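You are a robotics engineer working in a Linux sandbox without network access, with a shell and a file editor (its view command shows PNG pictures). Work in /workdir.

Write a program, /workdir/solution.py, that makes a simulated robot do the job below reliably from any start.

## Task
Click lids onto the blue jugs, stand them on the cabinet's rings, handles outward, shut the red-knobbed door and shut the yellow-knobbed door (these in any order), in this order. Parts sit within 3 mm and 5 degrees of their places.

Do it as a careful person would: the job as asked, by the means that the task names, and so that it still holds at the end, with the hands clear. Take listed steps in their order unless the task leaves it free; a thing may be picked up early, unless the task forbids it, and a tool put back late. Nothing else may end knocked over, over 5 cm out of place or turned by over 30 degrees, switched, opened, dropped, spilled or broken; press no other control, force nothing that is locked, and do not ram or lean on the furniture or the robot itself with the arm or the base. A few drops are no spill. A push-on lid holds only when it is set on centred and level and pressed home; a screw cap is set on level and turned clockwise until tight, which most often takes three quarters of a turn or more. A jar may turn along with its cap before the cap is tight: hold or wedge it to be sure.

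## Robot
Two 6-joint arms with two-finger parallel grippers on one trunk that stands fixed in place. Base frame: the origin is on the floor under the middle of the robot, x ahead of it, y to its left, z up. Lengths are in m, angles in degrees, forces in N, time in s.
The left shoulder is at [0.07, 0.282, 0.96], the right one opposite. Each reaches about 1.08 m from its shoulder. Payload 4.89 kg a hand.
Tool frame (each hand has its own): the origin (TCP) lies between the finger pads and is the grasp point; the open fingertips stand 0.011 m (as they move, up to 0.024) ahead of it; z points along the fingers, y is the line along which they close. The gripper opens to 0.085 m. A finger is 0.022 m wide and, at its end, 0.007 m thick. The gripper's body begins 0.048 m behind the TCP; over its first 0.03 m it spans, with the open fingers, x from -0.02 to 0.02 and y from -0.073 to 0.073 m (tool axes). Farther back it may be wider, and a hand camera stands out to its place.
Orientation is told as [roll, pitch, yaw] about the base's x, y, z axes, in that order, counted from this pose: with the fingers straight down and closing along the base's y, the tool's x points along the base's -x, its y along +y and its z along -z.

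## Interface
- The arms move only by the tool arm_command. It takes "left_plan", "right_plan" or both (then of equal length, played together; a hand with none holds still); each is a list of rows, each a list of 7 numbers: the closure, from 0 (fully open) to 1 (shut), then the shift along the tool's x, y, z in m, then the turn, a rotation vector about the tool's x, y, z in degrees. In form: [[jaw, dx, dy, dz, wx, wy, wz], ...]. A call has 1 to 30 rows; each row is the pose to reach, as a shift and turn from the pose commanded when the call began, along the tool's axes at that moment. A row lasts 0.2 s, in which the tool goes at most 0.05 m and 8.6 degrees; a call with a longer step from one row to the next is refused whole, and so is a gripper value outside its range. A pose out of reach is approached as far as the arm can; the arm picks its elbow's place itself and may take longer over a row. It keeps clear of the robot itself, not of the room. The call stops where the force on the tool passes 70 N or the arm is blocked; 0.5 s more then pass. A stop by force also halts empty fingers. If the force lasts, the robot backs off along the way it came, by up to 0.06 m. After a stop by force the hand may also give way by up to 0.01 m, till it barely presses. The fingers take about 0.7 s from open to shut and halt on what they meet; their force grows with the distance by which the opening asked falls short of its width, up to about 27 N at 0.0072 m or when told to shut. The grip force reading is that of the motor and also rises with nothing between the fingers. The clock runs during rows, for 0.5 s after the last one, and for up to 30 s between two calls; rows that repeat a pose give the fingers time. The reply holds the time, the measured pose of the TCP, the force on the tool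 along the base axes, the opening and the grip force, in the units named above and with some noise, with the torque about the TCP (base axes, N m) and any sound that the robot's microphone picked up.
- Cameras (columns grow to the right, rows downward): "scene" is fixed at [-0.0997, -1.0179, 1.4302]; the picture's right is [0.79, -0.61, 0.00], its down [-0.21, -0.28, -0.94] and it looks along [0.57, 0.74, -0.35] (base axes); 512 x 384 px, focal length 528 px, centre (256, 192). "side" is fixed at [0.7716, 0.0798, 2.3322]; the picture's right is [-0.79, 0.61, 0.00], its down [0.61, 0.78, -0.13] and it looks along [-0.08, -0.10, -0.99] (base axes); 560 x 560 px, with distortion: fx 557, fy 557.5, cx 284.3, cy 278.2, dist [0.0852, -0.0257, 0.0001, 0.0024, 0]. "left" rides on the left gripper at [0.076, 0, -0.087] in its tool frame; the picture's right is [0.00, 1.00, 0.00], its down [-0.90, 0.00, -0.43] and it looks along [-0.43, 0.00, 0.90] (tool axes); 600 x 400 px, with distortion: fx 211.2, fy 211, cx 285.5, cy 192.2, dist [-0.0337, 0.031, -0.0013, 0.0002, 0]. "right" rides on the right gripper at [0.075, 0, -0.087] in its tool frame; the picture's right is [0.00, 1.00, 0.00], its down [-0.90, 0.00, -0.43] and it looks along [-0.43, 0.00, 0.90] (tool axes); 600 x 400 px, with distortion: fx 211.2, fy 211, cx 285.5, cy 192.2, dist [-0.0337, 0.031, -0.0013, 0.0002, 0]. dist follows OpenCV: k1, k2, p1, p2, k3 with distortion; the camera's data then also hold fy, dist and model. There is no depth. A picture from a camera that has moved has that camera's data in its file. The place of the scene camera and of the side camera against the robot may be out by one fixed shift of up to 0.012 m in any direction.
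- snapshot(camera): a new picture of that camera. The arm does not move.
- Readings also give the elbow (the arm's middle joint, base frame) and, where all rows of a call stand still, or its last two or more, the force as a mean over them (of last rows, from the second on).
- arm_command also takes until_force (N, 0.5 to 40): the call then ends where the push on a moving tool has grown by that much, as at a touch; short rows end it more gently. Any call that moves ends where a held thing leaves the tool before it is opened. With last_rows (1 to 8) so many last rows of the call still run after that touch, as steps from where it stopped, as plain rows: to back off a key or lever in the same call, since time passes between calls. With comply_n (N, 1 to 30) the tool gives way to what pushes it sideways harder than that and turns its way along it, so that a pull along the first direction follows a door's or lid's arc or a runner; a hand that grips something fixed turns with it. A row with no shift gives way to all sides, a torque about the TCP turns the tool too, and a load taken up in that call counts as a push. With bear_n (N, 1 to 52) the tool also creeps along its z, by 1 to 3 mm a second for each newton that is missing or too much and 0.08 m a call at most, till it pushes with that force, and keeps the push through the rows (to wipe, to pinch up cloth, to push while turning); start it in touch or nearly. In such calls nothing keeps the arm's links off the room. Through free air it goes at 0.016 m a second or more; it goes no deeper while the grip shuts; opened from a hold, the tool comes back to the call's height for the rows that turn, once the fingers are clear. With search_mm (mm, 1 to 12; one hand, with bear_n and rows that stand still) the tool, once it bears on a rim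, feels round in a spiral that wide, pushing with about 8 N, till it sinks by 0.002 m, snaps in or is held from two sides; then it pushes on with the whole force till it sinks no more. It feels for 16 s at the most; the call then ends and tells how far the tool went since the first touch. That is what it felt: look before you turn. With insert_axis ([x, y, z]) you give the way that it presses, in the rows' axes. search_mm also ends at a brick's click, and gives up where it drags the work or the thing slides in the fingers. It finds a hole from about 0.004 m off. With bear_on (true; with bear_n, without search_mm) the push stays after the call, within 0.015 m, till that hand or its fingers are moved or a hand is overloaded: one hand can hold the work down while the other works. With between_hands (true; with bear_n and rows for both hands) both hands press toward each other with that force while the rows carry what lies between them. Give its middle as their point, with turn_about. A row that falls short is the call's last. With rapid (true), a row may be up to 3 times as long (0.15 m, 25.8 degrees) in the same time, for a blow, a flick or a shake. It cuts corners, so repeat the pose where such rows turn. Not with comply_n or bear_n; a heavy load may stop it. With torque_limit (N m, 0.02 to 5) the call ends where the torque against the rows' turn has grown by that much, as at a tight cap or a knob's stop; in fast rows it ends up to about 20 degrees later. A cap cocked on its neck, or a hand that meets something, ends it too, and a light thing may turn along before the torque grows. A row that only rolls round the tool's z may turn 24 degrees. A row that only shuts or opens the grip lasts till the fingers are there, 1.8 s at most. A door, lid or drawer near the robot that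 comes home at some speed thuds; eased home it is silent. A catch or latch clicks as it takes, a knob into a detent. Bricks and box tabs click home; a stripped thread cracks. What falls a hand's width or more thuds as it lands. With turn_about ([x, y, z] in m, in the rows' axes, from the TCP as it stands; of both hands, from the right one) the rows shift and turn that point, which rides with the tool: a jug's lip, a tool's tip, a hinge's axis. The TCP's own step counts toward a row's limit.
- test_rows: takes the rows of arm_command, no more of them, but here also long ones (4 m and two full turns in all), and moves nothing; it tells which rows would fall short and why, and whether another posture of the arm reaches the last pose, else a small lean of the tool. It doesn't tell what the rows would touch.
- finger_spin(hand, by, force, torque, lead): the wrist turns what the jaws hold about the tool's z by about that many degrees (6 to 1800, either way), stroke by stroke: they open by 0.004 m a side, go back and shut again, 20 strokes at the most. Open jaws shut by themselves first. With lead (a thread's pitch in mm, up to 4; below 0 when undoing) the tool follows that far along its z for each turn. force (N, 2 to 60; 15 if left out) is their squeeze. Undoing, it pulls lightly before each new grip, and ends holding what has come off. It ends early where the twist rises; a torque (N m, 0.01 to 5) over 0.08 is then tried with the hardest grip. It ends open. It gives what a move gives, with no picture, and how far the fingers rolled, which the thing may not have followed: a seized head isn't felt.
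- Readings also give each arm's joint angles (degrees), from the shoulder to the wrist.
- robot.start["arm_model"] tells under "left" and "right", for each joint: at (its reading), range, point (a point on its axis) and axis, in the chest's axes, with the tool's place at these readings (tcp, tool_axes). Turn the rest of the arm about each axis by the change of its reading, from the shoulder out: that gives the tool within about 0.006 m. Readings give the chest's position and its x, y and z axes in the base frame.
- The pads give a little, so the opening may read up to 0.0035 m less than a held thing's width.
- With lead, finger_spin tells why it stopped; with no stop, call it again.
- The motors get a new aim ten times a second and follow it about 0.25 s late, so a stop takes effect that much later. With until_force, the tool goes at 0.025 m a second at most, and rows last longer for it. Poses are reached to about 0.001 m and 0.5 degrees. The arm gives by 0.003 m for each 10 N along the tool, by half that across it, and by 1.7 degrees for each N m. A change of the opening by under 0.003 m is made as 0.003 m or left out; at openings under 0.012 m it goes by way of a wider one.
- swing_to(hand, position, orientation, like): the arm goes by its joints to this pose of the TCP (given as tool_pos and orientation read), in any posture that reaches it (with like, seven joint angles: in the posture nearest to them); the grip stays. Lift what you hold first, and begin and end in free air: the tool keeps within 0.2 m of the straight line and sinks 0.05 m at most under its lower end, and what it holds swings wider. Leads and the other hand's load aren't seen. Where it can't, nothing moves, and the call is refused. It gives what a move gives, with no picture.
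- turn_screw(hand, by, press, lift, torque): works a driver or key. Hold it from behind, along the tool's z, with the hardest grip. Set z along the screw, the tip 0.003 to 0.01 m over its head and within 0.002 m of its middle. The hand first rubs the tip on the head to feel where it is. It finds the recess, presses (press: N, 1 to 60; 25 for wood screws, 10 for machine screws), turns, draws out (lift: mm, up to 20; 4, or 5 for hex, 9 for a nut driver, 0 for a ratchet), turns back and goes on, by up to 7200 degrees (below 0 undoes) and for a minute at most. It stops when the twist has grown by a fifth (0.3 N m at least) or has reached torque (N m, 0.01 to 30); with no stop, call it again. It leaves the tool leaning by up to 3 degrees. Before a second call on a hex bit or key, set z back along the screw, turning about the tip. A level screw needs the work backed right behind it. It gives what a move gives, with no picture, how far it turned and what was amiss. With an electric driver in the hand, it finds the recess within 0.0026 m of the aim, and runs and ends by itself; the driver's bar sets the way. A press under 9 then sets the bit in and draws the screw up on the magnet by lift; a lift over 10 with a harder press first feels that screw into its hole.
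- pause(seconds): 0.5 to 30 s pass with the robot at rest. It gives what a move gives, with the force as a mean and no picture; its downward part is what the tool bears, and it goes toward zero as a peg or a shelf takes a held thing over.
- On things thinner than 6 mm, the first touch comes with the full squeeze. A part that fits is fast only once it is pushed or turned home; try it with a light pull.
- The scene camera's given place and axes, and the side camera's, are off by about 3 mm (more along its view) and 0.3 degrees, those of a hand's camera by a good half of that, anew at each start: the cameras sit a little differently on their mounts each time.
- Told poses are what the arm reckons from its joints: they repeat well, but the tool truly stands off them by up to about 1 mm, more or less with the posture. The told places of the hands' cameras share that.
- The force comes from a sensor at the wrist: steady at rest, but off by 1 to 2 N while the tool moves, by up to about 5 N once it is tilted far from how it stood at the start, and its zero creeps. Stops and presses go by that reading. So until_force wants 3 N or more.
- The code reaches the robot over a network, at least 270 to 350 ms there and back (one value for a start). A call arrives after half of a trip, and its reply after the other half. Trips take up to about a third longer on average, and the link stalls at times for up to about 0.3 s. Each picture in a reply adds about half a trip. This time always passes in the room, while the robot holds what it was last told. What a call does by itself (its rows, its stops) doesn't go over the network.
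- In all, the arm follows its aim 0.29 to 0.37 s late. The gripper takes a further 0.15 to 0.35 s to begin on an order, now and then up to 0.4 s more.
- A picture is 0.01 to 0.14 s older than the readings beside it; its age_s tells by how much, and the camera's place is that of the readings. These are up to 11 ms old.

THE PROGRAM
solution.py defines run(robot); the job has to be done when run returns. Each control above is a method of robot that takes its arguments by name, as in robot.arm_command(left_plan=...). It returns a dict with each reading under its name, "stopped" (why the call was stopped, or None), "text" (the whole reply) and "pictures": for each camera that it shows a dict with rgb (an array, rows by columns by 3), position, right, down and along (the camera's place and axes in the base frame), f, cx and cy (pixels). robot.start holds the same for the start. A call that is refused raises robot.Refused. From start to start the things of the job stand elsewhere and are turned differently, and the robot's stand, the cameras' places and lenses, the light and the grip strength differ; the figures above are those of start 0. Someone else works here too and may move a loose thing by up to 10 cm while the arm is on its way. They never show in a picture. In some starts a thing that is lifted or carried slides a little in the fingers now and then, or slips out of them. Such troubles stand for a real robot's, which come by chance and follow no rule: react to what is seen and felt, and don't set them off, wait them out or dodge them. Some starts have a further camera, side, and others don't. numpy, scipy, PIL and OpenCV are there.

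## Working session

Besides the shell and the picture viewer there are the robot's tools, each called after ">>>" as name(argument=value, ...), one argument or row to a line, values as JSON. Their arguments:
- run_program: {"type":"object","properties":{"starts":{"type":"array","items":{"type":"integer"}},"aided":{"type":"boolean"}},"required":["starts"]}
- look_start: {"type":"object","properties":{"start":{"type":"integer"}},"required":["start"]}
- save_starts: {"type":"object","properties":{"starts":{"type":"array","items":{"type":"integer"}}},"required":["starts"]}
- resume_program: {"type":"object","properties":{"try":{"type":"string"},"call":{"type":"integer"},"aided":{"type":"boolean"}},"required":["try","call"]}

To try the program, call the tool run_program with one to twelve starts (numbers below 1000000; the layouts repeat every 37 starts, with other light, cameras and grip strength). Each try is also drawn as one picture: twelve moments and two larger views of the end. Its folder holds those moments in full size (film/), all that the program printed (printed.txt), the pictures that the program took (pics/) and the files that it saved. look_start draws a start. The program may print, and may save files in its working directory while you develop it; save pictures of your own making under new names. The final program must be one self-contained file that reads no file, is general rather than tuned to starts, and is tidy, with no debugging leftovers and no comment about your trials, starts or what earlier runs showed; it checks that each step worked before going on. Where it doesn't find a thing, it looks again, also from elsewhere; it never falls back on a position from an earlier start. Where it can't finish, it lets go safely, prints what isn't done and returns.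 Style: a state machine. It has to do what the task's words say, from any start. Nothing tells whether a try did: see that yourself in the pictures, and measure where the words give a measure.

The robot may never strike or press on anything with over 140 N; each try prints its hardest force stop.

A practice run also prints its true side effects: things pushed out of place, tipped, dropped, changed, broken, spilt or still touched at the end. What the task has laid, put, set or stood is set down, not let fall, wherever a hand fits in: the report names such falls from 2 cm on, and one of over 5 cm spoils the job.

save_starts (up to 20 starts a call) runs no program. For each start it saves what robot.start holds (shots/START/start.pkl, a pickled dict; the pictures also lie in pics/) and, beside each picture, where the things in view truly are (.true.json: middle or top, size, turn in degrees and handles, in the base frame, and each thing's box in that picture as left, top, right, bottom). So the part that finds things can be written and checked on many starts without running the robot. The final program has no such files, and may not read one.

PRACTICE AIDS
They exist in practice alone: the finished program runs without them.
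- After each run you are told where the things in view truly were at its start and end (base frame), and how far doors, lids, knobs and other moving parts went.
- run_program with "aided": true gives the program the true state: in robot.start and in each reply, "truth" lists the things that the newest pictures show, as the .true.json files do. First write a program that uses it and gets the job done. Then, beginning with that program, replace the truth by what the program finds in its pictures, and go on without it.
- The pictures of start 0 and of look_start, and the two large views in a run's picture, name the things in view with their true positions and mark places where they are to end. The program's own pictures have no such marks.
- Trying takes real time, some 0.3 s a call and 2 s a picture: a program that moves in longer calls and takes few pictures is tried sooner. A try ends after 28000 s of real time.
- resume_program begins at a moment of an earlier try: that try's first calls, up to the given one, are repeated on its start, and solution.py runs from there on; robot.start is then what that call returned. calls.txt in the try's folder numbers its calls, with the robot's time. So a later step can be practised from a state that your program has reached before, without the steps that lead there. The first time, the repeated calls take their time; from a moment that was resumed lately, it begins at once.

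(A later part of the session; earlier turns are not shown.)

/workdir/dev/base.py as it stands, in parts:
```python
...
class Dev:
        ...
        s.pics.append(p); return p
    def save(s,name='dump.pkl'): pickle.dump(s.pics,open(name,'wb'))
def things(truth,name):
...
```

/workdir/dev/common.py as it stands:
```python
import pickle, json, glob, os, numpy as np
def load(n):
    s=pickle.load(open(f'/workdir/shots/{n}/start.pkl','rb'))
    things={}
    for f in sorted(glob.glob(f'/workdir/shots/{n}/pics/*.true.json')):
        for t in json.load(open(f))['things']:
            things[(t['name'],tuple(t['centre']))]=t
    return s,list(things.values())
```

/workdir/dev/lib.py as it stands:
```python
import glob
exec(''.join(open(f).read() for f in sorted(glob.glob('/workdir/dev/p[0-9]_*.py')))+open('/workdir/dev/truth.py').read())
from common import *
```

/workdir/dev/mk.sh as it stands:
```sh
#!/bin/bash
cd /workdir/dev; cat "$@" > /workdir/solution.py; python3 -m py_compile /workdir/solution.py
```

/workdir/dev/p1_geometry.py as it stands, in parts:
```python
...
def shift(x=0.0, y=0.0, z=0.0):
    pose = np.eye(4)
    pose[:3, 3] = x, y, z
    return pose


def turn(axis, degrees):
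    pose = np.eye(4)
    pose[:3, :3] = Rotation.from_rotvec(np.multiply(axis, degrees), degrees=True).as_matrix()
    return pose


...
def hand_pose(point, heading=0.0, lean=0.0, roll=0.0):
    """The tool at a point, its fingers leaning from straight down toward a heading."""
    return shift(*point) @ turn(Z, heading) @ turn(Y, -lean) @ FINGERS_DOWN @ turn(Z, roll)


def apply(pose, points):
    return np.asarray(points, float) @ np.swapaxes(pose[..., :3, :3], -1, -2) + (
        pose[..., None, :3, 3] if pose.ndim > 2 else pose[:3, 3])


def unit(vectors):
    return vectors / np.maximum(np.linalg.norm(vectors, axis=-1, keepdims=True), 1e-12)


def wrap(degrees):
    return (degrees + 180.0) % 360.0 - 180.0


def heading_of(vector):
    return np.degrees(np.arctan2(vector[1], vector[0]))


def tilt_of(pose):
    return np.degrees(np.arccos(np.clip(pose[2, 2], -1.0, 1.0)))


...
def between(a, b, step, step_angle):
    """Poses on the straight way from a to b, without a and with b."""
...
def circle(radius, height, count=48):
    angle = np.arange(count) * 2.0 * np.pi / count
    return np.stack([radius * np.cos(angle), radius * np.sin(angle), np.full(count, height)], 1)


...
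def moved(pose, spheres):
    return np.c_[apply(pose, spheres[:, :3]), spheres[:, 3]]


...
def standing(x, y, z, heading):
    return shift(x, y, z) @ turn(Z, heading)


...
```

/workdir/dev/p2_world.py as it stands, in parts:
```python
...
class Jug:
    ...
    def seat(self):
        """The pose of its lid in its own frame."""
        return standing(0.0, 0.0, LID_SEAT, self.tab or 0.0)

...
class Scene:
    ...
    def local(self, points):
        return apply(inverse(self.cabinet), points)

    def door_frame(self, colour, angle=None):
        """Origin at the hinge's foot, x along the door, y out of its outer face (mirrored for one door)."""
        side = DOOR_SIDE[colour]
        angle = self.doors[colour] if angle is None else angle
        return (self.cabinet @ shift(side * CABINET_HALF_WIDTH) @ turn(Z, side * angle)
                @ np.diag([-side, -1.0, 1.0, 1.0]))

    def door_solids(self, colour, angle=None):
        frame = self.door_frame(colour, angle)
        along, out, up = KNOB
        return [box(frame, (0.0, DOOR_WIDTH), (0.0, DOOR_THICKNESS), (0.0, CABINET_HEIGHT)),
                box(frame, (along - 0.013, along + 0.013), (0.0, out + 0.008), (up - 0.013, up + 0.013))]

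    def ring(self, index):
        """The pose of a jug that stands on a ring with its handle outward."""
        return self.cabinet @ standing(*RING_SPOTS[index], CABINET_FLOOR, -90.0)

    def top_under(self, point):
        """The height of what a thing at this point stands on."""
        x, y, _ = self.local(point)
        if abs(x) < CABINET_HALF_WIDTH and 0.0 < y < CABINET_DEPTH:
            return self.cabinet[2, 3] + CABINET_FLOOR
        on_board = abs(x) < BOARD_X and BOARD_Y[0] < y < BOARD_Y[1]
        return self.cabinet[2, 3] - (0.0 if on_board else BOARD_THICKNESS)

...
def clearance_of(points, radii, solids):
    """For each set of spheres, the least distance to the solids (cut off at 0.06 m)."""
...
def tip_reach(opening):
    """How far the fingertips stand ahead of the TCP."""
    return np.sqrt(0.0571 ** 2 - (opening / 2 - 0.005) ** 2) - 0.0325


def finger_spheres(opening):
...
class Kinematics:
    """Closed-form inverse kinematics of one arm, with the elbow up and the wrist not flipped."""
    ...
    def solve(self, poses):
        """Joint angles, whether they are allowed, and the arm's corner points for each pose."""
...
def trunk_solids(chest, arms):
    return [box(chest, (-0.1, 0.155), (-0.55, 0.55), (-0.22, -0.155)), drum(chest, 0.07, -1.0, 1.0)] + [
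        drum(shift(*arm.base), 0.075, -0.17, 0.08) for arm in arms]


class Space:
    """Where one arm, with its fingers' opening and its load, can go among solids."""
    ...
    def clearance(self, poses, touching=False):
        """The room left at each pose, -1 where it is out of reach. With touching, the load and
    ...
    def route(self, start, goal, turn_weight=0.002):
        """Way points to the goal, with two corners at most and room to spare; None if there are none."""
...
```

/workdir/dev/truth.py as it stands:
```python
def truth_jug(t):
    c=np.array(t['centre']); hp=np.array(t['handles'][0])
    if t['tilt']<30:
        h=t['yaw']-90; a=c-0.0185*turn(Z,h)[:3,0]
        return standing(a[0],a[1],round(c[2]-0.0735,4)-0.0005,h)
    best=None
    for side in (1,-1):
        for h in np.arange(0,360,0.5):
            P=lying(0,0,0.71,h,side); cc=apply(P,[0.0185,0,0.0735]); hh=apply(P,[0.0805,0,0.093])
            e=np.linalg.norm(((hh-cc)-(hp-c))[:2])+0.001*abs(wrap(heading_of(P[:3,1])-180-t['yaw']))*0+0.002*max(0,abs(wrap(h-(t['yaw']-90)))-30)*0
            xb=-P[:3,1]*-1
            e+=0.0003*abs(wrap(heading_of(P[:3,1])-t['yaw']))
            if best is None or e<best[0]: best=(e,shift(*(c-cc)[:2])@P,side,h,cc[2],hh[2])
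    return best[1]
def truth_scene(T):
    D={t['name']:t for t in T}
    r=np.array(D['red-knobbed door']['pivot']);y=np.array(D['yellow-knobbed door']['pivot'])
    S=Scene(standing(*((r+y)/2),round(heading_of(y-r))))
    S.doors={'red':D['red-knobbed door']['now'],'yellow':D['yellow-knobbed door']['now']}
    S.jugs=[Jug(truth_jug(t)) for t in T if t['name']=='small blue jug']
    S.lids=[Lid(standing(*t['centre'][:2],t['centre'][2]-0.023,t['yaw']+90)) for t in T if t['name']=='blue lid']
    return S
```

View /workdir/dev/t.png

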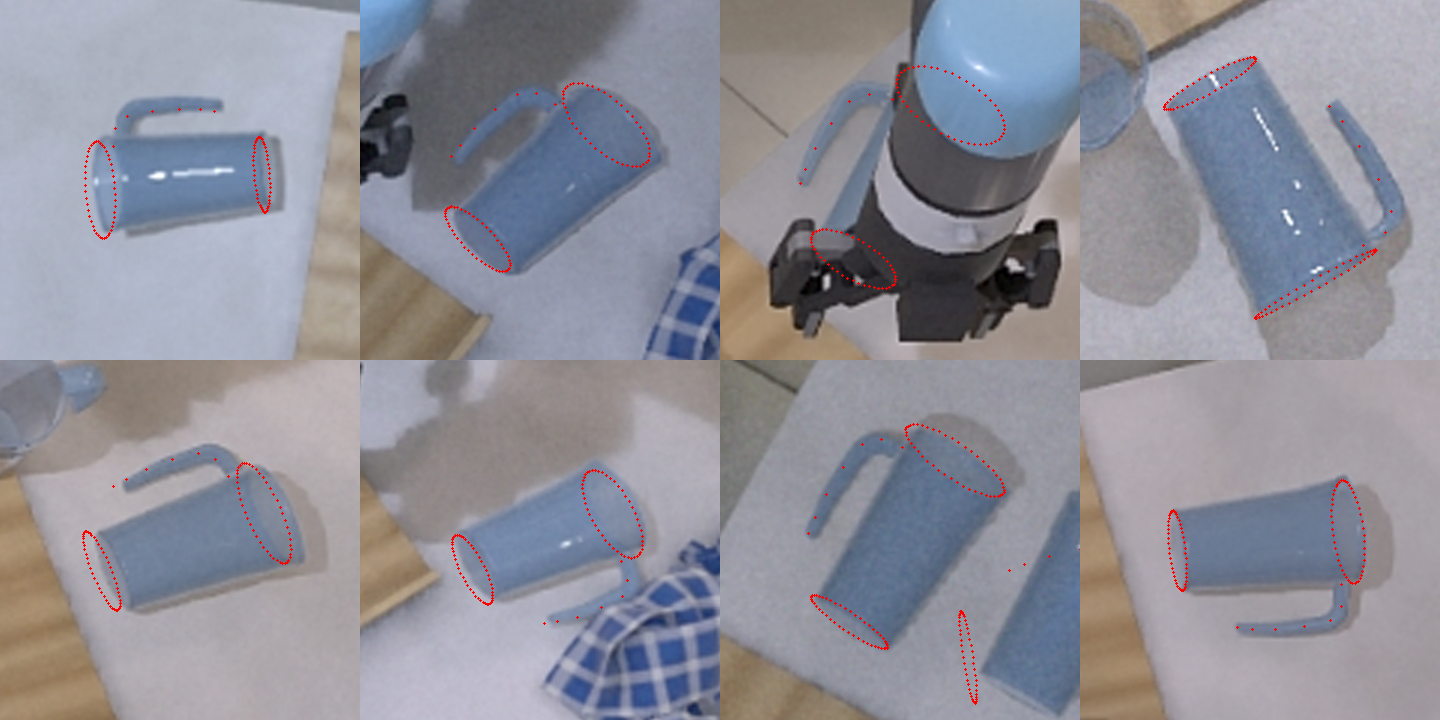

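```bash
cd /workdir/dev; python3 - <<'E'
s=open('truth.py').read()
a=s.index("            e=np.linalg.norm"); b=s.index("            if best is None")
s=s[:a]+"            e=np.linalg.norm(((hh-cc)-(hp-c))[:2])+0.001*max(0,abs(wrap(h-(t['yaw']-90)))-15)\n"+s[b:]
s=s.replace("for h in np.arange(0,360,0.5)","for h in t['yaw']-90+np.arange(-20,20,0.5)")
open('truth.py','w').write(s)
E
cat > p3_plans.py <<'E'
# ---------------------------------------------------------------------------- grasps and transfers


@dataclass(eq=False)
class Grasp:
    kind: str
    tool: np.ndarray  # the tool's pose in the thing's frame
    opening: float  # of the fingers on their way in and out
    width: float  # of what they close on
    cost: float
    back: float = 0.06  # the length of the way in


def tab_grasps(seat=np.eye(4)):
    grasps = []
    for heading, lean in itertools.product((0, 180), (0, 15, -15, 28, -28, 40)):
        sine, cosine = np.sin(np.radians(lean)), np.cos(np.radians(lean))
        height = 0.030 + 0.011 * abs(sine) + tip_reach(TAB_WIDTH) * cosine
        tool = seat @ turn(Z, heading) @ hand_pose((-0.017 * sine, 0.0, height), 0.0, lean)
        grasps.append(Grasp('tab', tool, 0.04, TAB_WIDTH, (lean / 40) ** 2 + 0.2 * (lean < 0)))
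    return grasps


def handle_grasps():
    """Pinches of the handle's two edges."""
    grasps = []
    for lean, roll in [(65, 0), (55, 0), (72, 0), (40, 0), (25, 0), (10, 0), (25, 180), (10, 180)]:
        spot = (0.081, 0.0, 0.113) if lean > 50 else (0.076, 0.0, 0.128)
        tool = hand_pose(spot, 180.0, lean, roll) @ shift(z=-0.009)
        grasps.append(Grasp('shelve' if lean > 50 else 'handle', tool, 0.042, HANDLE_WIDTH,
                            abs(lean - 65) / 30 if lean > 50 else 0.4))
    return grasps


def rim_grasps():
    grasps = []
    for azimuth, way, lean in itertools.product((60, 90, 120, 150, 210, 240, 270, 300), (90, -90),
                                                (0, 15, -15, 30, -30, 45, -45)):
        depth = 0.010 / np.cos(np.radians(lean))
        tool = (turn(Z, azimuth) @ hand_pose((0.0435, 0.0, JUG_HEIGHT - 0.009), way, lean)
                @ shift(z=depth + 0.011 * abs(np.tan(np.radians(lean))) * 0.5 - tip_reach(0.0)))
        grasps.append(Grasp('rim', tool, 0.03, 0.003, 0.8 + (lean / 45) ** 2 * 0.5))
    return grasps


def flat_grasps():
    """Pinches of the handle's inner and outer face, from beside the jug."""
    grasps = []
    for side, roll, lean in itertools.product((1, -1), (0, 180), (135, 120, 105, 90, 75, 60, 45, 35)):
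        sine, cosine = np.sin(np.radians(lean)), abs(np.cos(np.radians(lean)))
        tool = hand_pose((0.081, -side * 0.0075, 0.092), side * -90.0, lean, roll)
        tool = tool @ shift(z=-tip_reach(HANDLE_THICKNESS) - 0.011 * cosine / sine * 0.7)
        grasps.append(Grasp('flat', tool, 0.032, HANDLE_THICKNESS, 0.5 + abs(lean - 60) / 150))
    return grasps


def grasps_of(jug):
    if not jug.upright:
        return flat_grasps() + ([] if jug.lidded else rim_grasps())
    return handle_grasps() + (tab_grasps(jug.seat()) if jug.lidded else rim_grasps())


@dataclass(eq=False)
class Transfer:
    """One pick and place."""
    hand: object
    thing: object
    grasp: Grasp
    target: np.ndarray
    cost: float


class Planner:
    """Chooses the hand, the grasp and the place for each move of a thing."""

    LIFT = 0.03
    SHELF_LIFT = 0.008
    SHELF_WAY = 0.165

    def __init__(self, scene, hands, trunk):
        self.scene, self.hands, self.trunk = scene, hands, trunk

    def space(self, hand, opening, load=None, without=(), parked=True):
        """The free space of a hand; the other one counts as parked or as where it is."""
        other = next(h for h in self.hands if h is not hand)
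        solids = self.scene.solids(without) + other.kinematics.solids(other.park if parked else other.pose)
        return Space(hand.kinematics, solids, self.trunk, opening, load)

    def shelved(self, pose):
        x, y, _ = self.scene.local(pose[:3, 3])
        return abs(x) < CABINET_HALF_WIDTH and 0.0 < y < CABINET_DEPTH

    def way_out(self, pose):
        """The poses that a thing passes on its straight ways up from where it stands."""
        if not self.shelved(pose):
            return [shift(z=self.LIFT) @ pose]
        raised = shift(z=self.SHELF_LIFT) @ pose
        return [raised, shift(*-self.SHELF_WAY * self.scene.cabinet[:3, 1]) @ raised]

    def prices(self, hand, thing, grasps, poses, without=(), lift=None):
        """For each pose and grasp, the cost of taking or leaving the thing there; inf if it can't be done."""
        poses = np.array(poses)
        prices = np.full((len(poses), len(grasps)), np.inf)
        clear = np.array([self.way_out(pose)[-1] if lift is None else shift(z=lift) @ pose for pose in poses])
        solids = self.space(hand, 0.0, without=(thing, *without)).solids
        for k, grasp in enumerate(grasps):
            empty = Space(hand.kinematics, solids, self.trunk, grasp.opening)
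            loaded = Space(hand.kinematics, solids, self.trunk, grasp.width,
                           moved(inverse(grasp.tool), thing.spheres()))
            held = poses @ grasp.tool
            room, good = np.full(len(poses), 0.06), np.arange(len(poses))
            for space, tools in ((empty, held), (empty, held @ shift(z=-grasp.back)),
                                 (empty, held @ shift(z=-grasp.back / 2)), (loaded, clear @ grasp.tool)):
                if good.size:
                    room[good] = np.minimum(room[good], space.clearance(tools[good], touching=True))
                    good = np.flatnonzero(room > 0.003)
            angles = hand.kinematics.solve(held[good])[0]
            strain = np.maximum(35.0 - angles[:, 2], 0.0) / 30 + np.maximum(abs(angles[:, 5]) - 150, 0.0) / 20
            prices[good, k] = grasp.cost / 2 + strain + np.maximum(0.025 - room[good], 0.0) * 50
        return prices

    def spots(self, jug, upright=True):
        """Free poses on the board and on the table to leave a jug in, and what each costs."""
        scene = self.scene
        if upright:
            places = ([(x, -0.085, 0.0) for x in RING_SPOTS[:, 0]]
                      + [(s * x, y, 0.3) for s in (1, -1) for x in (0.3, 0.37, 0.49, 0.56)
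                         for y in (-0.125, -0.06, 0.01, 0.08)])
            turns = [(heading,) for heading in range(-180, 180, 30)]
        else:
            places = [(s * x, y, 0.3) for s in (1, -1) for x in (0.32, 0.55, 0.62)
                      for y in (-0.08, -0.02, 0.04, 0.1)]
            turns = list(itertools.product(range(-180, 180, 20), (1, -1)))
        poses, costs = [], []
        for (x, y, cost), turned in itertools.product(places, turns):
            point = apply(scene.cabinet, (x, y, 0.0))
            top = scene.top_under(point) - scene.cabinet[2, 3]
            pose = scene.cabinet @ (standing if upright else lying)(x, y, top, *turned)
            feet = apply(pose, circle(JUG_FOOT_RADIUS + 0.012, 0.0, 8) if upright else
                         [(r, 0.0, h) for r in (0.0, 0.095) for h in (-0.01, JUG_HEIGHT + 0.01)])
            if (all(scene.top_under(foot) == scene.top_under(point) for foot in feet)
                    and scene.local(feet)[:, 1].min() > TABLE_EDGE + 0.02):
                poses.append(pose)
                costs.append(cost)
        poses, spheres = np.array(poses), jug.spheres()
        solids = [s for s in scene.solids((jug,)) + self.trunk if not s.support]
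        room = clearance_of(apply(poses, spheres[:, :3]), spheres[:, 3], solids)
        costs = np.array(costs) + (0.06 - room) * 10
        return poses[room > 0.022], costs[room > 0.022]

    def first_moves(self, jug, poses, rest):
        """The transfers that take a jug to one of the poses, given what each pose costs afterward."""
        poses, rest = poses[np.isfinite(rest)], rest[np.isfinite(rest)]
        moves = []
        for hand in self.hands if len(poses) else ():
            grasps = grasps_of(jug)
            taking = self.prices(hand, jug, grasps, [jug.pose])[0]
            grasps, taking = [g for g, p in zip(grasps, taking) if p < np.inf], taking[taking < np.inf]
            total = self.prices(hand, jug, grasps, poses) + taking
            total += (rest + 1.0 + 2.0 * gap(poses, jug.pose)[0] + gap(poses, jug.pose)[1] / 600)[:, None]
            moves += [Transfer(hand, jug, grasps[k], poses[i], total[i, k])
                      for i, k in zip(*np.nonzero(total < np.inf))]
        return sorted(moves, key=lambda move: move.cost)

    def onward_costs(self, jug, poses, goals, rest, grasps=None):
        """For each pose, what it costs to take the jug from there to the best of the goals."""
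        goals, rest = goals[np.isfinite(rest)], rest[np.isfinite(rest)]
        costs = np.full(len(poses), np.inf)
        grasps = grasps or grasps_of(Jug(poses[0], jug.tab))
        for hand in self.hands if len(goals) else ():
            leaving = self.prices(hand, jug, grasps, goals) + rest[:, None]
            for k in np.flatnonzero(np.isfinite(leaving).any(axis=0)):
                taking = self.prices(hand, jug, grasps[k:k + 1], poses)[:, 0]
                way = 2.0 * gap(poses[:, None], goals[None])[0] + leaving[:, k]
                costs = np.minimum(costs, 1.0 + taking + way.min(axis=1))
        return costs

    def routable(self, move, without=(), lift=None):
        """Whether the hand gets from its park to the thing, and with it to the target."""
        hand, thing, grasp = move.hand, move.thing, move.grasp
        loaded = self.space(hand, grasp.width, moved(inverse(grasp.tool), thing.spheres()), (thing, *without))
        over = self.way_out(move.target)[-1] if lift is None else shift(z=lift) @ move.target
        return (loaded.route(self.way_out(thing.pose)[-1] @ grasp.tool, over @ grasp.tool) is not None
                and self.space(hand, grasp.opening).route(
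                    hand.park, thing.pose @ grasp.tool @ shift(z=-grasp.back)) is not None)

    def best(self, moves, **how):
        """The cheapest move that can be routed; a grasp that fails twice is passed over."""
        misses = {}
        for move in moves:
            key = (move.hand, move.grasp, move.thing)
            if misses.get(key, 0) < 2 and sum(misses.values()) < 14:
                if self.routable(move, **how):
                    return move
                misses[key] = misses.get(key, 0) + 1
        return None

    def seat_prices(self, hand, jug, grasps, poses):
        """For each pose of a jug and each grasp: the cost and the heading of the best way to seat a lid."""
        headings = np.arange(-180, 180, 20)
        seats = np.array([standing(*apply(pose, (0.0, 0.0, LID_SEAT)), heading)
                          for pose in poses for heading in headings])
        prices = self.prices(hand, Lid(np.eye(4)), grasps, seats, (jug,), self.LIFT + 0.015)
        return prices.reshape(len(poses), len(headings), len(grasps)), seats.reshape(len(poses), -1, 4, 4)

    def lid_move(self, jug):
        """The transfer that puts a lid on a jug where it stands."""
        moves, grasps = [], tab_grasps()
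        for hand in self.hands:
            seating, seats = self.seat_prices(hand, jug, grasps, [jug.pose])
            for lid in self.scene.lids:
                total = seating[0] + self.prices(hand, lid, grasps, [lid.pose])[0]
                total += (2.0 * gap(seats[0], lid.pose)[0] + gap(seats[0], lid.pose)[1] / 600)[:, None]
                moves += [Transfer(hand, lid, grasps[k], seats[0, i], total[i, k] + lid.failures)
                          for i, k in zip(*np.nonzero(total < np.inf))]
        return self.best(sorted(moves, key=lambda move: move.cost), lift=self.LIFT + 0.015)

    def standing_move(self, jug):
        """The first transfer toward standing a jug where a lid can go on it from straight above."""
        poses, costs = self.spots(jug)
        places, place_of = np.unique(poses[:, :3, 3].round(4), axis=0, return_inverse=True)
        seating = [self.seat_prices(hand, jug, tab_grasps()[:1], [shift(*p) for p in places])[0].min(axis=(1, 2))
                   for hand in self.hands]
        rest = costs + np.min(seating, axis=0)[place_of.ravel()]
        if jug.upright:
            rest[gap(poses, jug.pose)[0] < 0.04] = np.inf
        move = self.best(self.first_moves(jug, poses, rest))
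        if move is None and not jug.upright:
            rests, costs = self.spots(jug, upright=False)
            move = self.best(self.first_moves(jug, rests, costs + self.onward_costs(jug, rests, poses, rest)))
        return move

    def shelving_move(self, jug, rings):
        """The first transfer toward standing a jug on one of the rings."""
        goals = np.array([self.scene.ring(index) for index in rings])
        rest = np.array([0.5 * (index == 1) for index in rings])
        move = self.best([m for m in self.first_moves(jug, goals, rest) if m.grasp.kind == 'shelve'])
        if move is None:
            poses, costs = self.spots(jug)
            shelving = [grasp for grasp in handle_grasps() if grasp.kind == 'shelve']
            rest = costs + self.onward_costs(jug, poses, goals, rest, shelving)
            move = (self.best(self.first_moves(jug, poses, rest))
                    or self.best(self.first_moves(jug, poses, costs + self.onward_costs(jug, poses, poses, rest))))
        return move


E
cat > offplan.py <<'E'
from lib import *
import sys,time
class H:
    def __init__(s,side,st):
        s.side=side; s.kinematics=Kinematics(st['arm_model'][side],shift(*st['chest position'])); sg=1 if side=='left' else -1
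        s.park=s.pose=hand_pose((0.42,sg*0.56,1.2),sg*15)
def desc(S,m):
    if m is None: return 'NONE'
    t=m.target; l=S.local(t[:3,3]); tool=m.thing.pose@m.grasp.tool
    return '%s %s/%.0f>%.0f(%.2f,%.2f,%s)c%.1f'%(m.hand.side[0],m.grasp.kind,180-tilt_of(tool),180-tilt_of(t@m.grasp.tool),l[0],l[1],'%.0f'%heading_of((inverse(S.cabinet)@t)[:3,0]) if tilt_of(t)<30 else 'lie',m.cost)
for n in map(int,sys.argv[1:]):
    s,T=load(n); S=truth_scene(T); hands=[H('left',s),H('right',s)]
    P=Planner(S,hands,trunk_solids(shift(*s['chest position']),[h.kinematics for h in hands]))
    t=time.time(); out=[]
    for it in range(20):
        todo=[j for j in S.jugs if not j.lidded]; m=None
        if todo:
            for j in sorted(todo,key=lambda j:not j.upright):
                m=P.lid_move(j) if j.upright else None
                if m:
                    S.lids.remove(m.thing); j.tab=heading_of((inverse(j.pose)@m.target)[:3,0]); out.append('LID '+desc(S,m)); break
            if m: continue
            for j in todo:
                m=P.standing_move(j)
                if m: out.append('STAND '+desc(S,m)); j.pose=m.target; break
        else:
            todo=[j for j in S.jugs if not P.shelved(j.pose)]
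            if not todo: break
            rings=[i for i in range(3) if all(gap(S.ring(i),j.pose)[0]>0.03 for j in S.jugs)]
            for j in sorted(todo,key=lambda j:abs(S.local(j.pose[:3,3])[0])):
                m=P.shelving_move(j,rings)
                if m: out.append(desc(S,m)); j.pose=m.target; break
        if m is None: out.append('STUCK'); break
    print(n,'%.0fs'%(time.time()-t),' | '.join(out),flush=True)
E
(python3 offplan.py 0 1 2 3 13 > o1.txt & python3 offplan.py 16 32 11 35 > o2.txt; wait); cat o1.txt o2.txt
```

```text
0 209s LID l tab/15>15(-0.27,0.12,65)c1.1 | LID r tab/0>0(-0.35,-0.07,65)c0.5 | STAND r flat/30>105(0.37,-0.13,-30)c4.4 | LID r tab/0>0(0.37,-0.13,145)c0.6 | l handle/25>25(-0.00,-0.09,-60)c5.1 | r shelve/65>65(-0.00,0.09,-90)c1.9 | l shelve/55>55(0.11,0.09,-90)c3.1 | r tab/0>0(0.11,-0.09,-90)c4.0 | r shelve/65>65(-0.11,0.09,-90)c2.1
1 22s LID r tab/15>15(-0.34,0.13,65)c1.0 | LID r tab/0>0(-0.40,-0.02,105)c0.9 | STAND r rim/30>30(0.00,-0.09,90)c3.6 | LID r tab/0>0(0.00,-0.09,125)c0.5 | l tab/0>0(0.00,-0.09,-60)c3.5 | r shelve/65>65(0.00,0.10,-90)c1.9 | l shelve/65>65(0.00,-0.09,-90)c4.1 | r shelve/65>65(0.11,0.09,-90)c2.0 | l tab/0>0(-0.11,-0.09,-30)c3.6 | r shelve/65>65(-0.11,0.09,-90)c2.0
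2 28s LID r tab/15>15(-0.31,0.07,-95)c0.8 | LID r tab/0>0(-0.34,-0.14,125)c0.8 | LID r tab/15>15(0.40,-0.06,-135)c1.5 | l tab/0>0(-0.30,0.08,-180)c3.9 | l shelve/55>55(0.11,0.09,-90)c3.1 | l tab/0>0(-0.11,-0.09,-90)c4.1 | r shelve/65>65(-0.00,0.09,-90)c1.9 | r shelve/65>65(-0.11,0.09,-90)c3.7
3 27s LID l tab/15>15(-0.28,0.12,105)c1.1 | LID r tab/0>0(-0.33,-0.15,45)c1.0 | LID r tab/40>40(0.43,-0.06,45)c1.8 | l shelve/65>65(-0.11,-0.09,-90)c3.7 | r shelve/65>65(-0.00,0.09,-90)c1.9 | r tab/40>40(0.11,-0.09,-150)c4.8 | r shelve/65>65(0.11,0.09,-90)c2.0 | STUCK
13 19s LID r tab/15>15(-0.36,0.06,65)c1.0 | LID r tab/28>28(0.38,-0.03,65)c1.8 | STAND r flat/24>90(-0.56,-0.12,-120)c2.3 | LID r tab/0>0(-0.56,-0.12,145)c1.4 | l tab/0>0(-0.30,0.01,-120)c3.8 | r shelve/65>65(-0.11,0.10,-90)c2.0 | r tab/28>28(0.00,-0.08,-120)c4.7 | r shelve/65>65(0.00,0.10,-90)c1.9 | l tab/0>0(-0.11,-0.08,-30)c4.3 | r shelve/65>65(0.11,0.10,-90)c2.2
16 73s LID l tab/0>0(-0.44,0.05,-70)c1.1 | LID r tab/0>0(0.32,0.03,90)c0.8 | STAND l flat/35>60(-0.56,-0.06,-120)c2.6 | LID l tab/0>0(-0.56,-0.06,130)c1.4 | r tab/15>15(0.37,-0.06,-90)c4.2 | r shelve/65>65(-0.00,0.09,-90)c2.3 | l tab/0>0(-0.11,-0.09,-30)c3.8 | r shelve/65>65(-0.11,0.09,-90)c2.0 | l shelve/65>65(0.11,0.10,-90)c3.0
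32 83s LID r tab/0>0(0.39,0.02,90)c0.9 | STAND l flat/55>35(-0.49,0.08,-180)c2.7 | LID l tab/0>0(-0.49,0.08,130)c1.3 | STAND l flat/35>60(-0.49,-0.12,-120)c2.1 | STAND l shelve/65>65(-0.56,-0.12,-120)c1.4 | STAND l shelve/65>65(-0.56,-0.06,-120)c1.4 | STAND l shelve/65>65(-0.56,-0.12,-120)c1.4 | STAND l shelve/65>65(-0.56,-0.06,-120)c1.4 | STAND l shelve/65>65(-0.56,-0.12,-120)c1.4 | STAND l shelve/65>65(-0.56,-0.06,-120)c1.4 | STAND l shelve/65>65(-0.56,-0.12,-120)c1.4 | STAND l shelve/65>65(-0.56,-0.06,-120)c1.4 | STAND l shelve/65>65(-0.56,-0.12,-120)c1.4 | STAND l shelve/65>65(-0.56,-0.06,-120)c1.4 | STAND l shelve/65>65(-0.56,-0.12,-120)c1.4 | STAND l shelve/65>65(-0.56,-0.06,-120)c1.4 | STAND l shelve/65>65(-0.56,-0.12,-120)c1.4 | STAND l shelve/65>65(-0.56,-0.06,-120)c1.4 | STAND l shelve/65>65(-0.56,-0.12,-120)c1.4 | STAND l shelve/65>65(-0.56,-0.06,-120)c1.4
11 242s LID r tab/15>15(-0.39,-0.15,85)c0.7 | LID r tab/0>0(0.36,-0.08,145)c0.5 | STAND l rim/86>0(-0.49,0.08,-120)c2.4 | LID r tab/15>15(-0.49,0.08,105)c1.2 | r tab/0>0(0.11,-0.09,-150)c4.1 | r shelve/65>65(-0.00,0.09,-90)c2.0 | l shelve/55>55(0.11,0.09,-90)c4.4 | l tab/0>0(-0.37,0.08,-90)c3.8 | l tab/0>0(-0.37,0.08,-90)c3.5 | l tab/0>0(-0.37,0.08,-90)c3.5 | l tab/0>0(-0.37,0.08,-90)c3.5 | l tab/0>0(-0.37,0.08,-90)c3.5 | l tab/0>0(-0.37,0.08,-90)c3.5 | l tab/0>0(-0.37,0.08,-90)c3.5 | l tab/0>0(-0.37,0.08,-90)c3.5 | l tab/0>0(-0.37,0.08,-90)c3.5 | l tab/0>0(-0.37,0.08,-90)c3.5 | l tab/0>0(-0.37,0.08,-90)c3.5 | l tab/0>0(-0.37,0.08,-90)c3.5 | l tab/0>0(-0.37,0.08,-90)c3.5
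35 35s LID r tab/0>0(-0.38,0.12,25)c0.8 | LID r tab/0>0(-0.43,-0.15,45)c1.0 | STAND r rim/0>0(0.37,-0.12,30)c2.4 | STAND r rim/0>0(0.37,-0.06,30)c2.2 | STAND r rim/0>0(0.37,-0.12,30)c2.4 | STAND r rim/0>0(0.37,-0.06,30)c2.2 | STAND r rim/0>0(0.37,-0.12,30)c2.4 | STAND r rim/0>0(0.37,-0.06,30)c2.2 | STAND r rim/0>0(0.37,-0.12,30)c2.4 | STAND r rim/0>0(0.37,-0.06,30)c2.2 | STAND r rim/0>0(0.37,-0.12,30)c2.4 | STAND r rim/0>0(0.37,-0.06,30)c2.2 | STAND r rim/0>0(0.37,-0.12,30)c2.4 | STAND r rim/0>0(0.37,-0.06,30)c2.2 | STAND r rim/0>0(0.37,-0.12,30)c2.4 | STAND r rim/0>0(0.37,-0.06,30)c2.2 | STAND r rim/0>0(0.37,-0.12,30)c2.4 | STAND r rim/0>0(0.37,-0.06,30)c2.2 | STAND r rim/0>0(0.37,-0.12,30)c2.4 | STAND r rim/0>0(0.37,-0.06,30)c2.2
```

```bash
cd /workdir/dev
cat > p4_hands.py <<'E'
# ------------------------------------------------------------------------------- driving the arms


class Trouble(Exception):
    """A step did not work out."""


class Hand:
    """One arm with its gripper: sends poses as rows and keeps the newest readings."""

    ROWS = 30

    def __init__(self, robot, side, readings, chest):
        self.robot, self.side, self.readings = robot, side, readings
        self.kinematics = Kinematics(robot.start['arm_model'][side], chest)
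        outward = np.sign(self.kinematics.base[1])
        self.park = hand_pose(self.kinematics.base + [0.36, 0.14 * outward, 0.24], 15.0 * outward)
        self.aim = self.pose
        self.opening = FULL_OPENING
        self.heard = ''

    @property
    def pose(self):
        pose = shift(*self.readings[self.side + '_tool_pos'])
        angles = self.readings[self.side + '_orientation']
        pose[:3, :3] = Rotation.from_euler('xyz', angles, degrees=True).as_matrix()
        return pose @ FINGERS_DOWN

    @property
    def width(self):
        return self.readings[self.side + '_gripper_width']

    @property
    def force(self):
        return np.array(self.readings[self.side + '_ft_force'])

    def send(self, poses, **options):
        """Plays the poses as the rows of one call; returns why it stopped early, if it did."""
        steps = inverse(self.aim) @ np.array(poses)
        turns = Rotation.from_matrix(steps[:, :3, :3]).as_rotvec(degrees=True)
        closure = np.full(len(steps), np.clip(1.0 - self.opening / FULL_OPENING, 0.0, 1.0))
        plan = {self.side + '_plan': np.c_[closure, steps[:, :3, 3], turns].tolist()}
        try:
            reply = self.robot.arm_command(**plan, **options)
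        except self.robot.Refused as refusal:
            raise Trouble(f'the {self.side} arm refused a move: {refusal}') from refusal
        self.readings.update(reply)
        self.heard = ' '.join(line for line in reply['text'].splitlines() if line.startswith('heard'))
        self.aim = self.pose if reply['stopped'] else poses[-1]
        return reply['stopped']

    def go(self, goal, speed=0.2):
        """Moves straight through free air, easing in and out."""
        for _ in range(3):
            distance, angle = gap(self.aim, goal)
            rows = max(7.5 * distance / speed, angle / 5.3 * max(1.0, 0.12 / speed), 2.0)
            for end in between(self.aim, goal, *np.array([distance, angle]) / np.ceil(rows / (self.ROWS - 1)) + 1e-6):
                count = int(np.ceil(rows / np.ceil(rows / (self.ROWS - 1))))
                part = np.arange(1, count + 1) / count
                line = between(self.aim, end, *np.array(gap(self.aim, end)) / 1000 + 1e-9)
                eased = np.ceil(part ** 2 * (3 - 2 * part) * len(line)).astype(int) - 1
                stopped = self.send([*line[np.minimum(eased, len(line) - 1)], end])
                if stopped:
                    raise Trouble(f'the {self.side} arm was stopped: {stopped}')
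            distance, angle = gap(self.pose, goal)
            if distance < 0.0015 and angle < 1.0:
                return
            self.aim = self.pose
        if distance > 0.005 or angle > 3.0:
            raise Trouble(f'the {self.side} arm fell short of a pose')

    def feel(self, goal, force, step=0.004):
        """Moves straight and slowly; True if it met that much force on the way."""
        line = between(self.aim, goal, step, 1.0)
        return any(self.send(line[k:k + self.ROWS], until_force=force) for k in range(0, len(line), self.ROWS))

    def grip(self, opening):
        if opening != self.opening:
            self.opening = opening
            self.send([self.aim])

    def rest(self, rows=2):
        self.send([self.aim] * rows)


E
cat > aided1.py <<'E'
import pickle, time
LOG=open('log.txt','w'); PICS=[]
def log(*a): print(*a,file=LOG,flush=True)
def desc(S,m):
    t=m.target; l=S.local(t[:3,3]); tool=m.thing.pose@m.grasp.tool
    return '%s %s/%.0f>%.0f(%.2f,%.2f,%s)c%.1f'%(m.hand.side[0],m.grasp.kind,180-tilt_of(tool),180-tilt_of(t@m.grasp.tool),l[0],l[1],'%.0f'%heading_of((inverse(S.cabinet)@t)[:3,0]) if tilt_of(t)<30 else 'lie',m.cost)
class Job:
    def __init__(s,robot):
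        s.robot=robot; s.readings=dict(robot.start); chest=shift(*robot.start['chest position'])
        s.hands=[Hand(robot,h,s.readings,chest) for h in('left','right')]
        T=list(robot.start['truth']); s.scene=truth_scene(T); s.trunk=trunk_solids(chest,[h.kinematics for h in s.hands])
        s.planner=Planner(s.scene,s.hands,s.trunk); s.load={}
    def snap(s,hand,tag,thing=None):
        rep=s.robot.snapshot(camera=hand.side); p=dict(rep['pictures'][hand.side]); T=rep['truth']
        PICS.append(dict(pic=p,side=hand.side,tool=hand.pose,width=hand.width,tag=tag,truth=T,thing=None if thing is None else (type(thing).__name__,thing.pose.copy(),getattr(thing,'tab',None))))
        if thing is None: return
        isjug=isinstance(thing,Jug); c=apply(thing.pose,[0.0185,0,0.0735] if isjug else [0,0,0.023])
        C=[t for t in T if t['name']==('small blue jug' if isjug else 'blue lid')]
        if not C: log('   ',tag,'not seen'); return
        t=min(C,key=lambda t:np.linalg.norm(t['centre']-c))
        hp=apply(thing.pose,[0.0805,0,0.093]) if isjug else None
        log('   ',tag,'t=%.0f'%s.readings['time'],'off',((t['centre']-c)*1000).round(0),'' if hp is None else ((t['handles'][0]-hp)*1000).round(0),'dyaw %.0f'%wrap(t['yaw']-heading_of(thing.pose[:3,1])+(0 if isjug else 180)),'tilt',t['tilt'],'w',hand.width,'F',hand.force)
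        return t
    def refine(s,hand,tag,thing):
        t=s.snap(hand,tag,thing)
        if t is None: return 0
        old=thing.pose
        if isinstance(thing,Jug):
            thing.pose=truth_jug(t)
        else: thing.pose=standing(*t['centre'][:2],t['centre'][2]-0.023,t['yaw']+90)
        return gap(old,thing.pose)[0]
    def travel(s,hand,goal,load=None,without=(),speed=0.2):
        for other in s.hands:
            if other is not hand and gap(other.pose,other.park)[0]>0.01:
                other.grip(FULL_OPENING) if 0 else None
                for w in s.planner.space(other,other.opening,parked=False).route(other.aim,other.park): other.go(w)
        way=s.planner.space(hand,hand.width,load,without,parked=False).route(hand.aim,goal)
        if way is None: raise Trouble('no route')
        for w in way: hand.go(w,speed)
    def view(s,hand,point,near,load=None,without=(),dist=0.21):
        d=turn(Y,-14)[:3,2]; cam=np.array([0.076,0,-0.087]); C=[];cost=[]
        for h,l in itertools.product(range(-180,180,20),(0,15,30,45)):
            P=hand_pose((0,0,0),h,l); P[:3,3]=point-apply(P,cam+dist*d); C.append(P); cost.append(l/100+gap(P,near)[1]/300+gap(P,near)[0])
        C=np.array(C); room=s.planner.space(hand,hand.opening,load,without).clearance(C); cost=np.array(cost)+np.where(room>0.022,0,99)
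        return C[np.argmin(cost)] if cost.min()<99 else None
    def pick(s,m):
        hand,thing,g=m.hand,m.thing,m.grasp
        pre=lambda: thing.pose@g.tool@shift(z=-g.back)
        isjug=isinstance(thing,Jug)
        hand.grip(g.opening)
        v=s.view(hand,apply(thing.pose,[0.015,0,0.15 if thing.upright else 0.075] if isjug else [0,0,0.03]),pre())
        if v is not None:
            s.travel(hand,v)
            if s.refine(hand,'top',thing)>0.01: raise Trouble('moved')
        s.travel(hand,pre())
        if s.refine(hand,'pre',thing)>0.01: raise Trouble('moved')
        hand.go(pre())
        if hand.feel(thing.pose@g.tool,6.0,0.005): log('    touched on the way in',hand.force,gap(hand.pose,thing.pose@g.tool))
        hand.grip(0.0); s.snap(hand,'closed',thing)
        held=inverse(hand.pose)@thing.pose; out=s.planner.way_out(thing.pose)
        for p in out: hand.go(p@inverse(held),0.06)
        thing.pose=hand.pose@held; s.snap(hand,'lifted',thing)
        return held
    def transfer(s,m):
        hand,thing,g=m.hand,m.thing,m.grasp
        held=s.pick(m); tool=inverse(held); out=s.planner.way_out(m.target)
        s.travel(hand,out[-1]@tool,moved(held,thing.spheres()),(thing,),0.15); thing.pose=hand.pose@held; s.snap(hand,'over',thing)
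        if len(out)>1: hand.go(out[0]@tool,0.1); thing.pose=hand.pose@held; s.snap(hand,'inside',thing)
        hand.go(shift(z=0.004)@m.target@tool,0.06)
        t=hand.feel(shift(z=-0.004)@m.target@tool,3.0,0.001); thing.pose=hand.pose@held
        log('    down',t,(thing.pose[2,3]-m.target[2,3]).round(4)); s.snap(hand,'down',thing)
        hand.grip(g.opening); hand.go(hand.aim@shift(z=-g.back),0.1); thing.pose=m.target; s.refine(hand,'left',thing)
        if isinstance(thing,Jug):
            v=s.view(hand,apply(thing.pose,[0.015,0,0.15 if thing.upright else 0.075]),hand.aim)
            if v is not None: s.travel(hand,v); s.snap(hand,'after',thing)
    def put_lid(s,m,jug):
        hand,lid,g=m.hand,m.thing,m.grasp
        held=s.pick(m); tool=inverse(held); load=moved(held,lid.spheres()); h=heading_of(m.target[:3,0])
        seat=lambda up: standing(*apply(jug.pose,(0,0,LID_SEAT+up)),h)@tool
        side=seat(0.075); side[:3,3]-=0.085*unit(side[:3,0]*[1,1,0])
        try:
            s.travel(hand,side,load,(lid,),0.15); s.refine(hand,'jugside',jug)
        except Trouble: log('    no side view')
        s.travel(hand,seat(0.045),load,(lid,),0.15); s.refine(hand,'jugunder',jug); lid.pose=hand.pose@held; s.snap(hand,'lidover',lid)
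        err=np.array(ERR[len(s.scene.lids)-1]); hand.go(shift(*err)@seat(0.024),0.06); hand.rest(); f0=hand.force
        t=hand.feel(shift(*err)@seat(-0.002),5.0,0.002); log('    err',err,'touch',t,((hand.pose@held)[2,3]-jug.pose[2,3]-LID_SEAT).round(4),hand.force-f0,hand.heard)
        for k in range(10):
            hand.send([shift(z=-0.001)@hand.aim]*3); F=hand.force-f0
            log('      press',((hand.pose@held)[2,3]-jug.pose[2,3]-LID_SEAT).round(4),F.round(1),hand.heard)
            if 'snap' in hand.heard or F[2]>35: break
        hand.go(shift(*err)@seat(0.0005),0.06); lid.pose=hand.pose@held; s.snap(hand,'seated',lid)
        hand.grip(g.opening); hand.go(hand.aim@shift(z=-g.back),0.1)
        s.scene.lids.remove(lid); jug.tab=wrap(h-heading_of(jug.pose[:3,0])); s.refine(hand,'lidded',jug)
        jug.tab=wrap(h-heading_of(jug.pose[:3,0]))
    def shut(s,colour):
        S=s.scene; best=None
        for hand,h,lean in itertools.product(s.hands,range(-180,180,15),(0,15,30)):
            def at(a):
                P=hand_pose((0,0,0),h,lean); P[:3,3]=apply(S.door_frame(colour,a),(0.15,DOOR_THICKNESS+0.014,CABINET_HEIGHT-0.018))-apply(P,(0,0,0.017)); return P
            angles=np.linspace(S.doors[colour]+10,0,25); W=np.array([at(a) for a in angles])
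            sp=s.planner.space(hand,0.0,without=(colour,)); room=sp.clearance(W).min()
            if room<0.005: continue
            r2=min(clearance_of(apply(w[None],np.r_[HAND_SPHERES[:,:3],finger_spheres(0)[7:15,:3]]),np.r_[HAND_SPHERES[:,3],finger_spheres(0)[7:15,3]],S.door_solids(colour,a))[0] for w,a in zip(W,angles))
            q=hand.kinematics.solve(W)[0]
            c=lean/30+max(0,0.02-min(room,r2))*100+max(0,35-q[:,2].min())/20+np.abs(q[:,5]).max()/300
            if np.abs(np.diff(q,axis=0)).max()<15 and (best is None or c<best[0]): best=(c,hand,h,lean,W,room,r2)
        c,hand,h,lean,W,room,r2=best; log('DOOR',colour,hand.side,h,lean,room,r2)
        hand.grip(0.0); s.travel(hand,shift(z=0.06)@W[0]); s.snap(hand,'door'); hand.feel(W[0],5.0,0.005)
        st=hand.send(W[1:-3]); log('    arc',st,hand.force,hand.heard)
        n=S.door_frame(colour,0)[:3,1]
        for w in list(W[-3:])+[shift(*-n*0.002*k)@W[-1] for k in range(1,5)]:
            t=hand.feel(w,8.0,0.002); T=[t for t in s.readings.get('truth',[]) if colour in t['name']]; s.snap(hand,'doorpush')
            log('    push',t,S.local(hand.pose[:3,3]).round(4),hand.force,hand.heard,[t['now'] for t in PICS[-1]['truth'] if colour in t['name']])
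            if t: break
        hand.go(shift(*n*0.02)@hand.aim,0.06); hand.go(shift(z=0.06)@hand.aim); S.doors[colour]=0; s.snap(hand,'doordone')
    def run(s):
        S,P=s.scene,s.planner
        for it in range(18):
            try:
                todo=[j for j in S.jugs if not j.lidded]; m=None
                if todo:
                    for j in sorted(todo,key=lambda j:not j.upright):
                        m=P.lid_move(j) if j.upright else None
                        if m: log('LID',desc(S,m)); s.put_lid(m,j); break
                    if m: continue
                    for j in todo:
                        m=P.standing_move(j)
                        if m: log('STAND',desc(S,m)); s.transfer(m); break
                else:
                    todo=[j for j in S.jugs if not P.shelved(j.pose)]
                    if not todo: break
                    rings=[i for i in range(3) if all(gap(S.ring(i),j.pose)[0]>0.03 for j in S.jugs)]
                    for j in sorted(todo,key=lambda j:abs(S.local(j.pose[:3,3])[0])):
                        m=P.shelving_move(j,rings)
                        if m: log('MOVE',desc(S,m)); s.transfer(m); break
                if m is None: log('STUCK'); return
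            except Trouble as e:
                log('TROUBLE',e)
                if 'moved' not in str(e):
                    for h in s.hands: s.snap(h,'trouble')
                    rep=s.robot.snapshot(camera='side'); log([(t['name'],t['centre'],t['tilt']) for t in rep['truth'] if 'blue' in t['name']], [(h.pose[:3,3],h.width) for h in s.hands]); return
        for c in DOOR_SIDE: s.shut(c)
ERR=[(0.002,0.0,0),(0,0.003,0),(0,0,0)]
def run(robot):
    try: Job(robot).run()
    finally: pickle.dump(PICS,open('dump.pkl','wb'))
E
./mk.sh p1_*.py p2_*.py p3_*.py p4_*.py truth.py aided1.py
```

```text
(no output)
```

>>> run_program(
  starts=[2],
  aided=true,
)

```text
start 2: the program ran to its end; ended at 131 s after 71 calls; force stops 0; side effects: blue jug lid is still touched; picture: runs/005_start2/film.png
truly, at the start (base frame, m): small blue jug middle [0.592, 0.366, 0.796], turned 121.0 degrees; small blue jug middle [0.413, 0.25, 0.796], turned 150.0 degrees; small blue jug middle [0.977, -0.262, 0.796], turned -25.0 degrees; blue lid middle [0.542, 0.062, 0.745], turned 128.0 degrees; blue lid middle [0.663, 0.005, 0.745], turned -35.0 degrees; blue lid middle [0.751, -0.083, 0.745], turned 5.0 degrees; red-knobbed door middle [0.526, 0.186, 0.851], turned to 112.0 degrees (shut 0.0, open 120.0); yellow-knobbed door middle [0.843, -0.131, 0.851], turned to 112.0 degrees (shut 0.0, open 120.0); jug cabinet middle [0.8, 0.142, 0.849], turned -45.0 degrees; plastic cup middle [0.799, 0.488, 0.76], turned -55.0 degrees
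truly, at the end (base frame, m): small blue jug middle [0.592, 0.365, 0.795], turned 121.0 degrees; small blue jug middle [0.413, 0.253, 0.796], turned 151.0 degrees; small blue jug middle [0.977, -0.262, 0.796], turned -25.0 degrees; blue lid middle [0.576, 0.356, 0.873], turned 130.0 degrees; blue lid middle [0.404, 0.238, 0.883], turned -9.0 degrees; blue lid middle [0.751, -0.083, 0.745], turned 5.0 degrees; red-knobbed door middle [0.526, 0.186, 0.851], turned to 112.0 degrees (shut 0.0, open 120.0); yellow-knobbed door middle [0.843, -0.131, 0.851], turned to 112.0 degrees (shut 0.0, open 120.0); pine board middle [0.739, 0.081, 0.722], turned -45.0 degrees; jug cabinet middle [0.8, 0.142, 0.849], turned -45.0 degrees; mango sample bottle middle [0.521, 0.33, 0.498], turned -60.0 degrees
truly, parts that move: red-knobbed door turns from 0 (shut) to 120 (open) degrees: 112 at the start, 112 to 112 on the way, 112 at the end; yellow-knobbed door turns from 0 (shut) to 120 (open) degrees: 112 at the start, 112 to 112 on the way, 112 at the end; teal gift box left front ear turns from 90 (shut) to 0 (open) degrees: 0 at the start, 0 to 0 on the way, 0 at the end; teal gift box left outer wall turns from 90 (shut) to 0 (open) degrees: 0 at the start, 0 to 0 on the way, 0 at the end; teal gift box left wall top turns from 90 (shut) to 0 (open) degrees: 0 at the start, 0 to 0 on the way, 0 at the end; teal gift box left inner wall turns from 90 (shut) to 0 (open) degrees: 0 at the start, 0 to 0 on the way, 0 at the end; teal gift box front wall turns from 90 (shut) to 0 (open) degrees: 0 at the start, 0 to 0 on the way, 0 at the end; teal gift box back wall turns from 90 (shut) to 0 (open) degrees: 0 at the start, 0 to 0 on the way, 0 at the end
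```

```bash
cd /workdir; cut -c1-170 runs/005_start2/log.txt
```

```text
LID r tab/15>15(-0.31,0.07,-95)c0.8
    top t=13 off [0. 0. 0.]  dyaw 0 tilt 0 w 0.0404 F [0.  0.3 0. ]
    pre t=15 off [0. 0. 0.]  dyaw 0 tilt 0 w 0.0404 F [0.1 0.6 1.2]
    closed t=22 off [0. 0. 0.]  dyaw 0 tilt 0 w 0.012 F [0.  0.2 1.7]
    lifted t=25 off [0. 0. 0.]  dyaw 0 tilt 0 w 0.012 F [-0.2  0.1  0.2]
    no side view
    jugunder t=38 off [0. 0. 0.] [-0.  0. -0.] dyaw 0 tilt 0 w 0.012 F [-0.3  0.   0.8]
    lidover t=38 off [ 1. -0.  0.]  dyaw -0 tilt 0 w 0.012 F [-0.3  0.   0.8]
    err [0 0 0] touch False 0.0006 [-0.2 -0.3  4.9] 
      press 0.0006 [-0.2 -0.7  6.6] 
      press 0.0005 [-0.1 -0.4  7.8] 
      press 0.0005 [-0.4 -0.6  9.3] 
      press 0.0005 [-0.1  0.1 10.9] 
      press 0.0004 [-0.6 -0.7 12.2] 
      press 0.0004 [ 0.1  0.2 14.2] 
      press 0.0003 [-0.2 -0.2 15.6] 
      press 0.0002 [-0.1  0.5 17. ] 
      press -0.0006 [-1.4 -1.7 17.9] heard: snap
    seated t=62 off [-0. -1.  0.]  dyaw -0 tilt 0 w 0.012 F [0.  0.5 1.3]
    lidded t=67 off [ 0. -1.  0.] [-0. -1. -0.] dyaw 0 tilt 0 w 0.04 F [0.2 0.3 1. ]
LID r tab/0>0(-0.34,-0.14,125)c0.8
    top t=76 off [0. 0. 0.]  dyaw 0 tilt 0 w 0.04 F [-0.2  0.4  0.1]
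    pre t=78 off [0. 0. 0.]  dyaw 0 tilt 0 w 0.04 F [-0.1  0.7  0.3]
    closed t=85 off [0. 0. 0.]  dyaw 0 tilt 0 w 0.012 F [-0.6  0.2  0. ]
    lifted t=88 off [ 0. -0. -0.]  dyaw 0 tilt 0 w 0.012 F [-0.3  0.9 -0.7]
    jugside t=99 off [0. 0. 0.] [ 0.  0. -0.] dyaw 0 tilt 0 w 0.012 F [ 0.1  0.3 -0.3]
    jugunder t=102 off [0. 0. 0.] [ 0.  0. -0.] dyaw 0 tilt 0 w 0.012 F [-0.5  0.8 -0.2]
    lidover t=102 off [ 1.  0. -0.]  dyaw -0 tilt 0 w 0.012 F [-0.5  0.8 -0.2]
    err [0.    0.003 0.   ] touch True 0.0183 [0.4 0.5 0.6] 
      press 0.0184 [-0.3  0.1  3. ] 
      press 0.0183 [-0.4  0.1  4.4] 
      press 0.0181 [-0.7  0.2  6.5] 
      press 0.0181 [-0.9  0.4  6.3] 
      press 0.0179 [-1.1  0.2  7.8] 
      press 0.0176 [-0.6  0.5  9.3] 
      press 0.0174 [-0.4  0.6 11. ] 
      press 0.017 [-1.   1.  12.8] 
      press 0.0168 [-0.9  0.9 13.2] 
      press 0.0165 [-1.   1.2 15.2] 
TROUBLE the right arm fell short of a pose
[('small blue jug', [0.592, 0.365, 0.795], 0), ('small blue jug', [0.413, 0.253, 0.796], 2), ('small blue jug', [0.977, -0.262, 0.796], 0), ('blue lid', [0.576, 0.356, 0.
```

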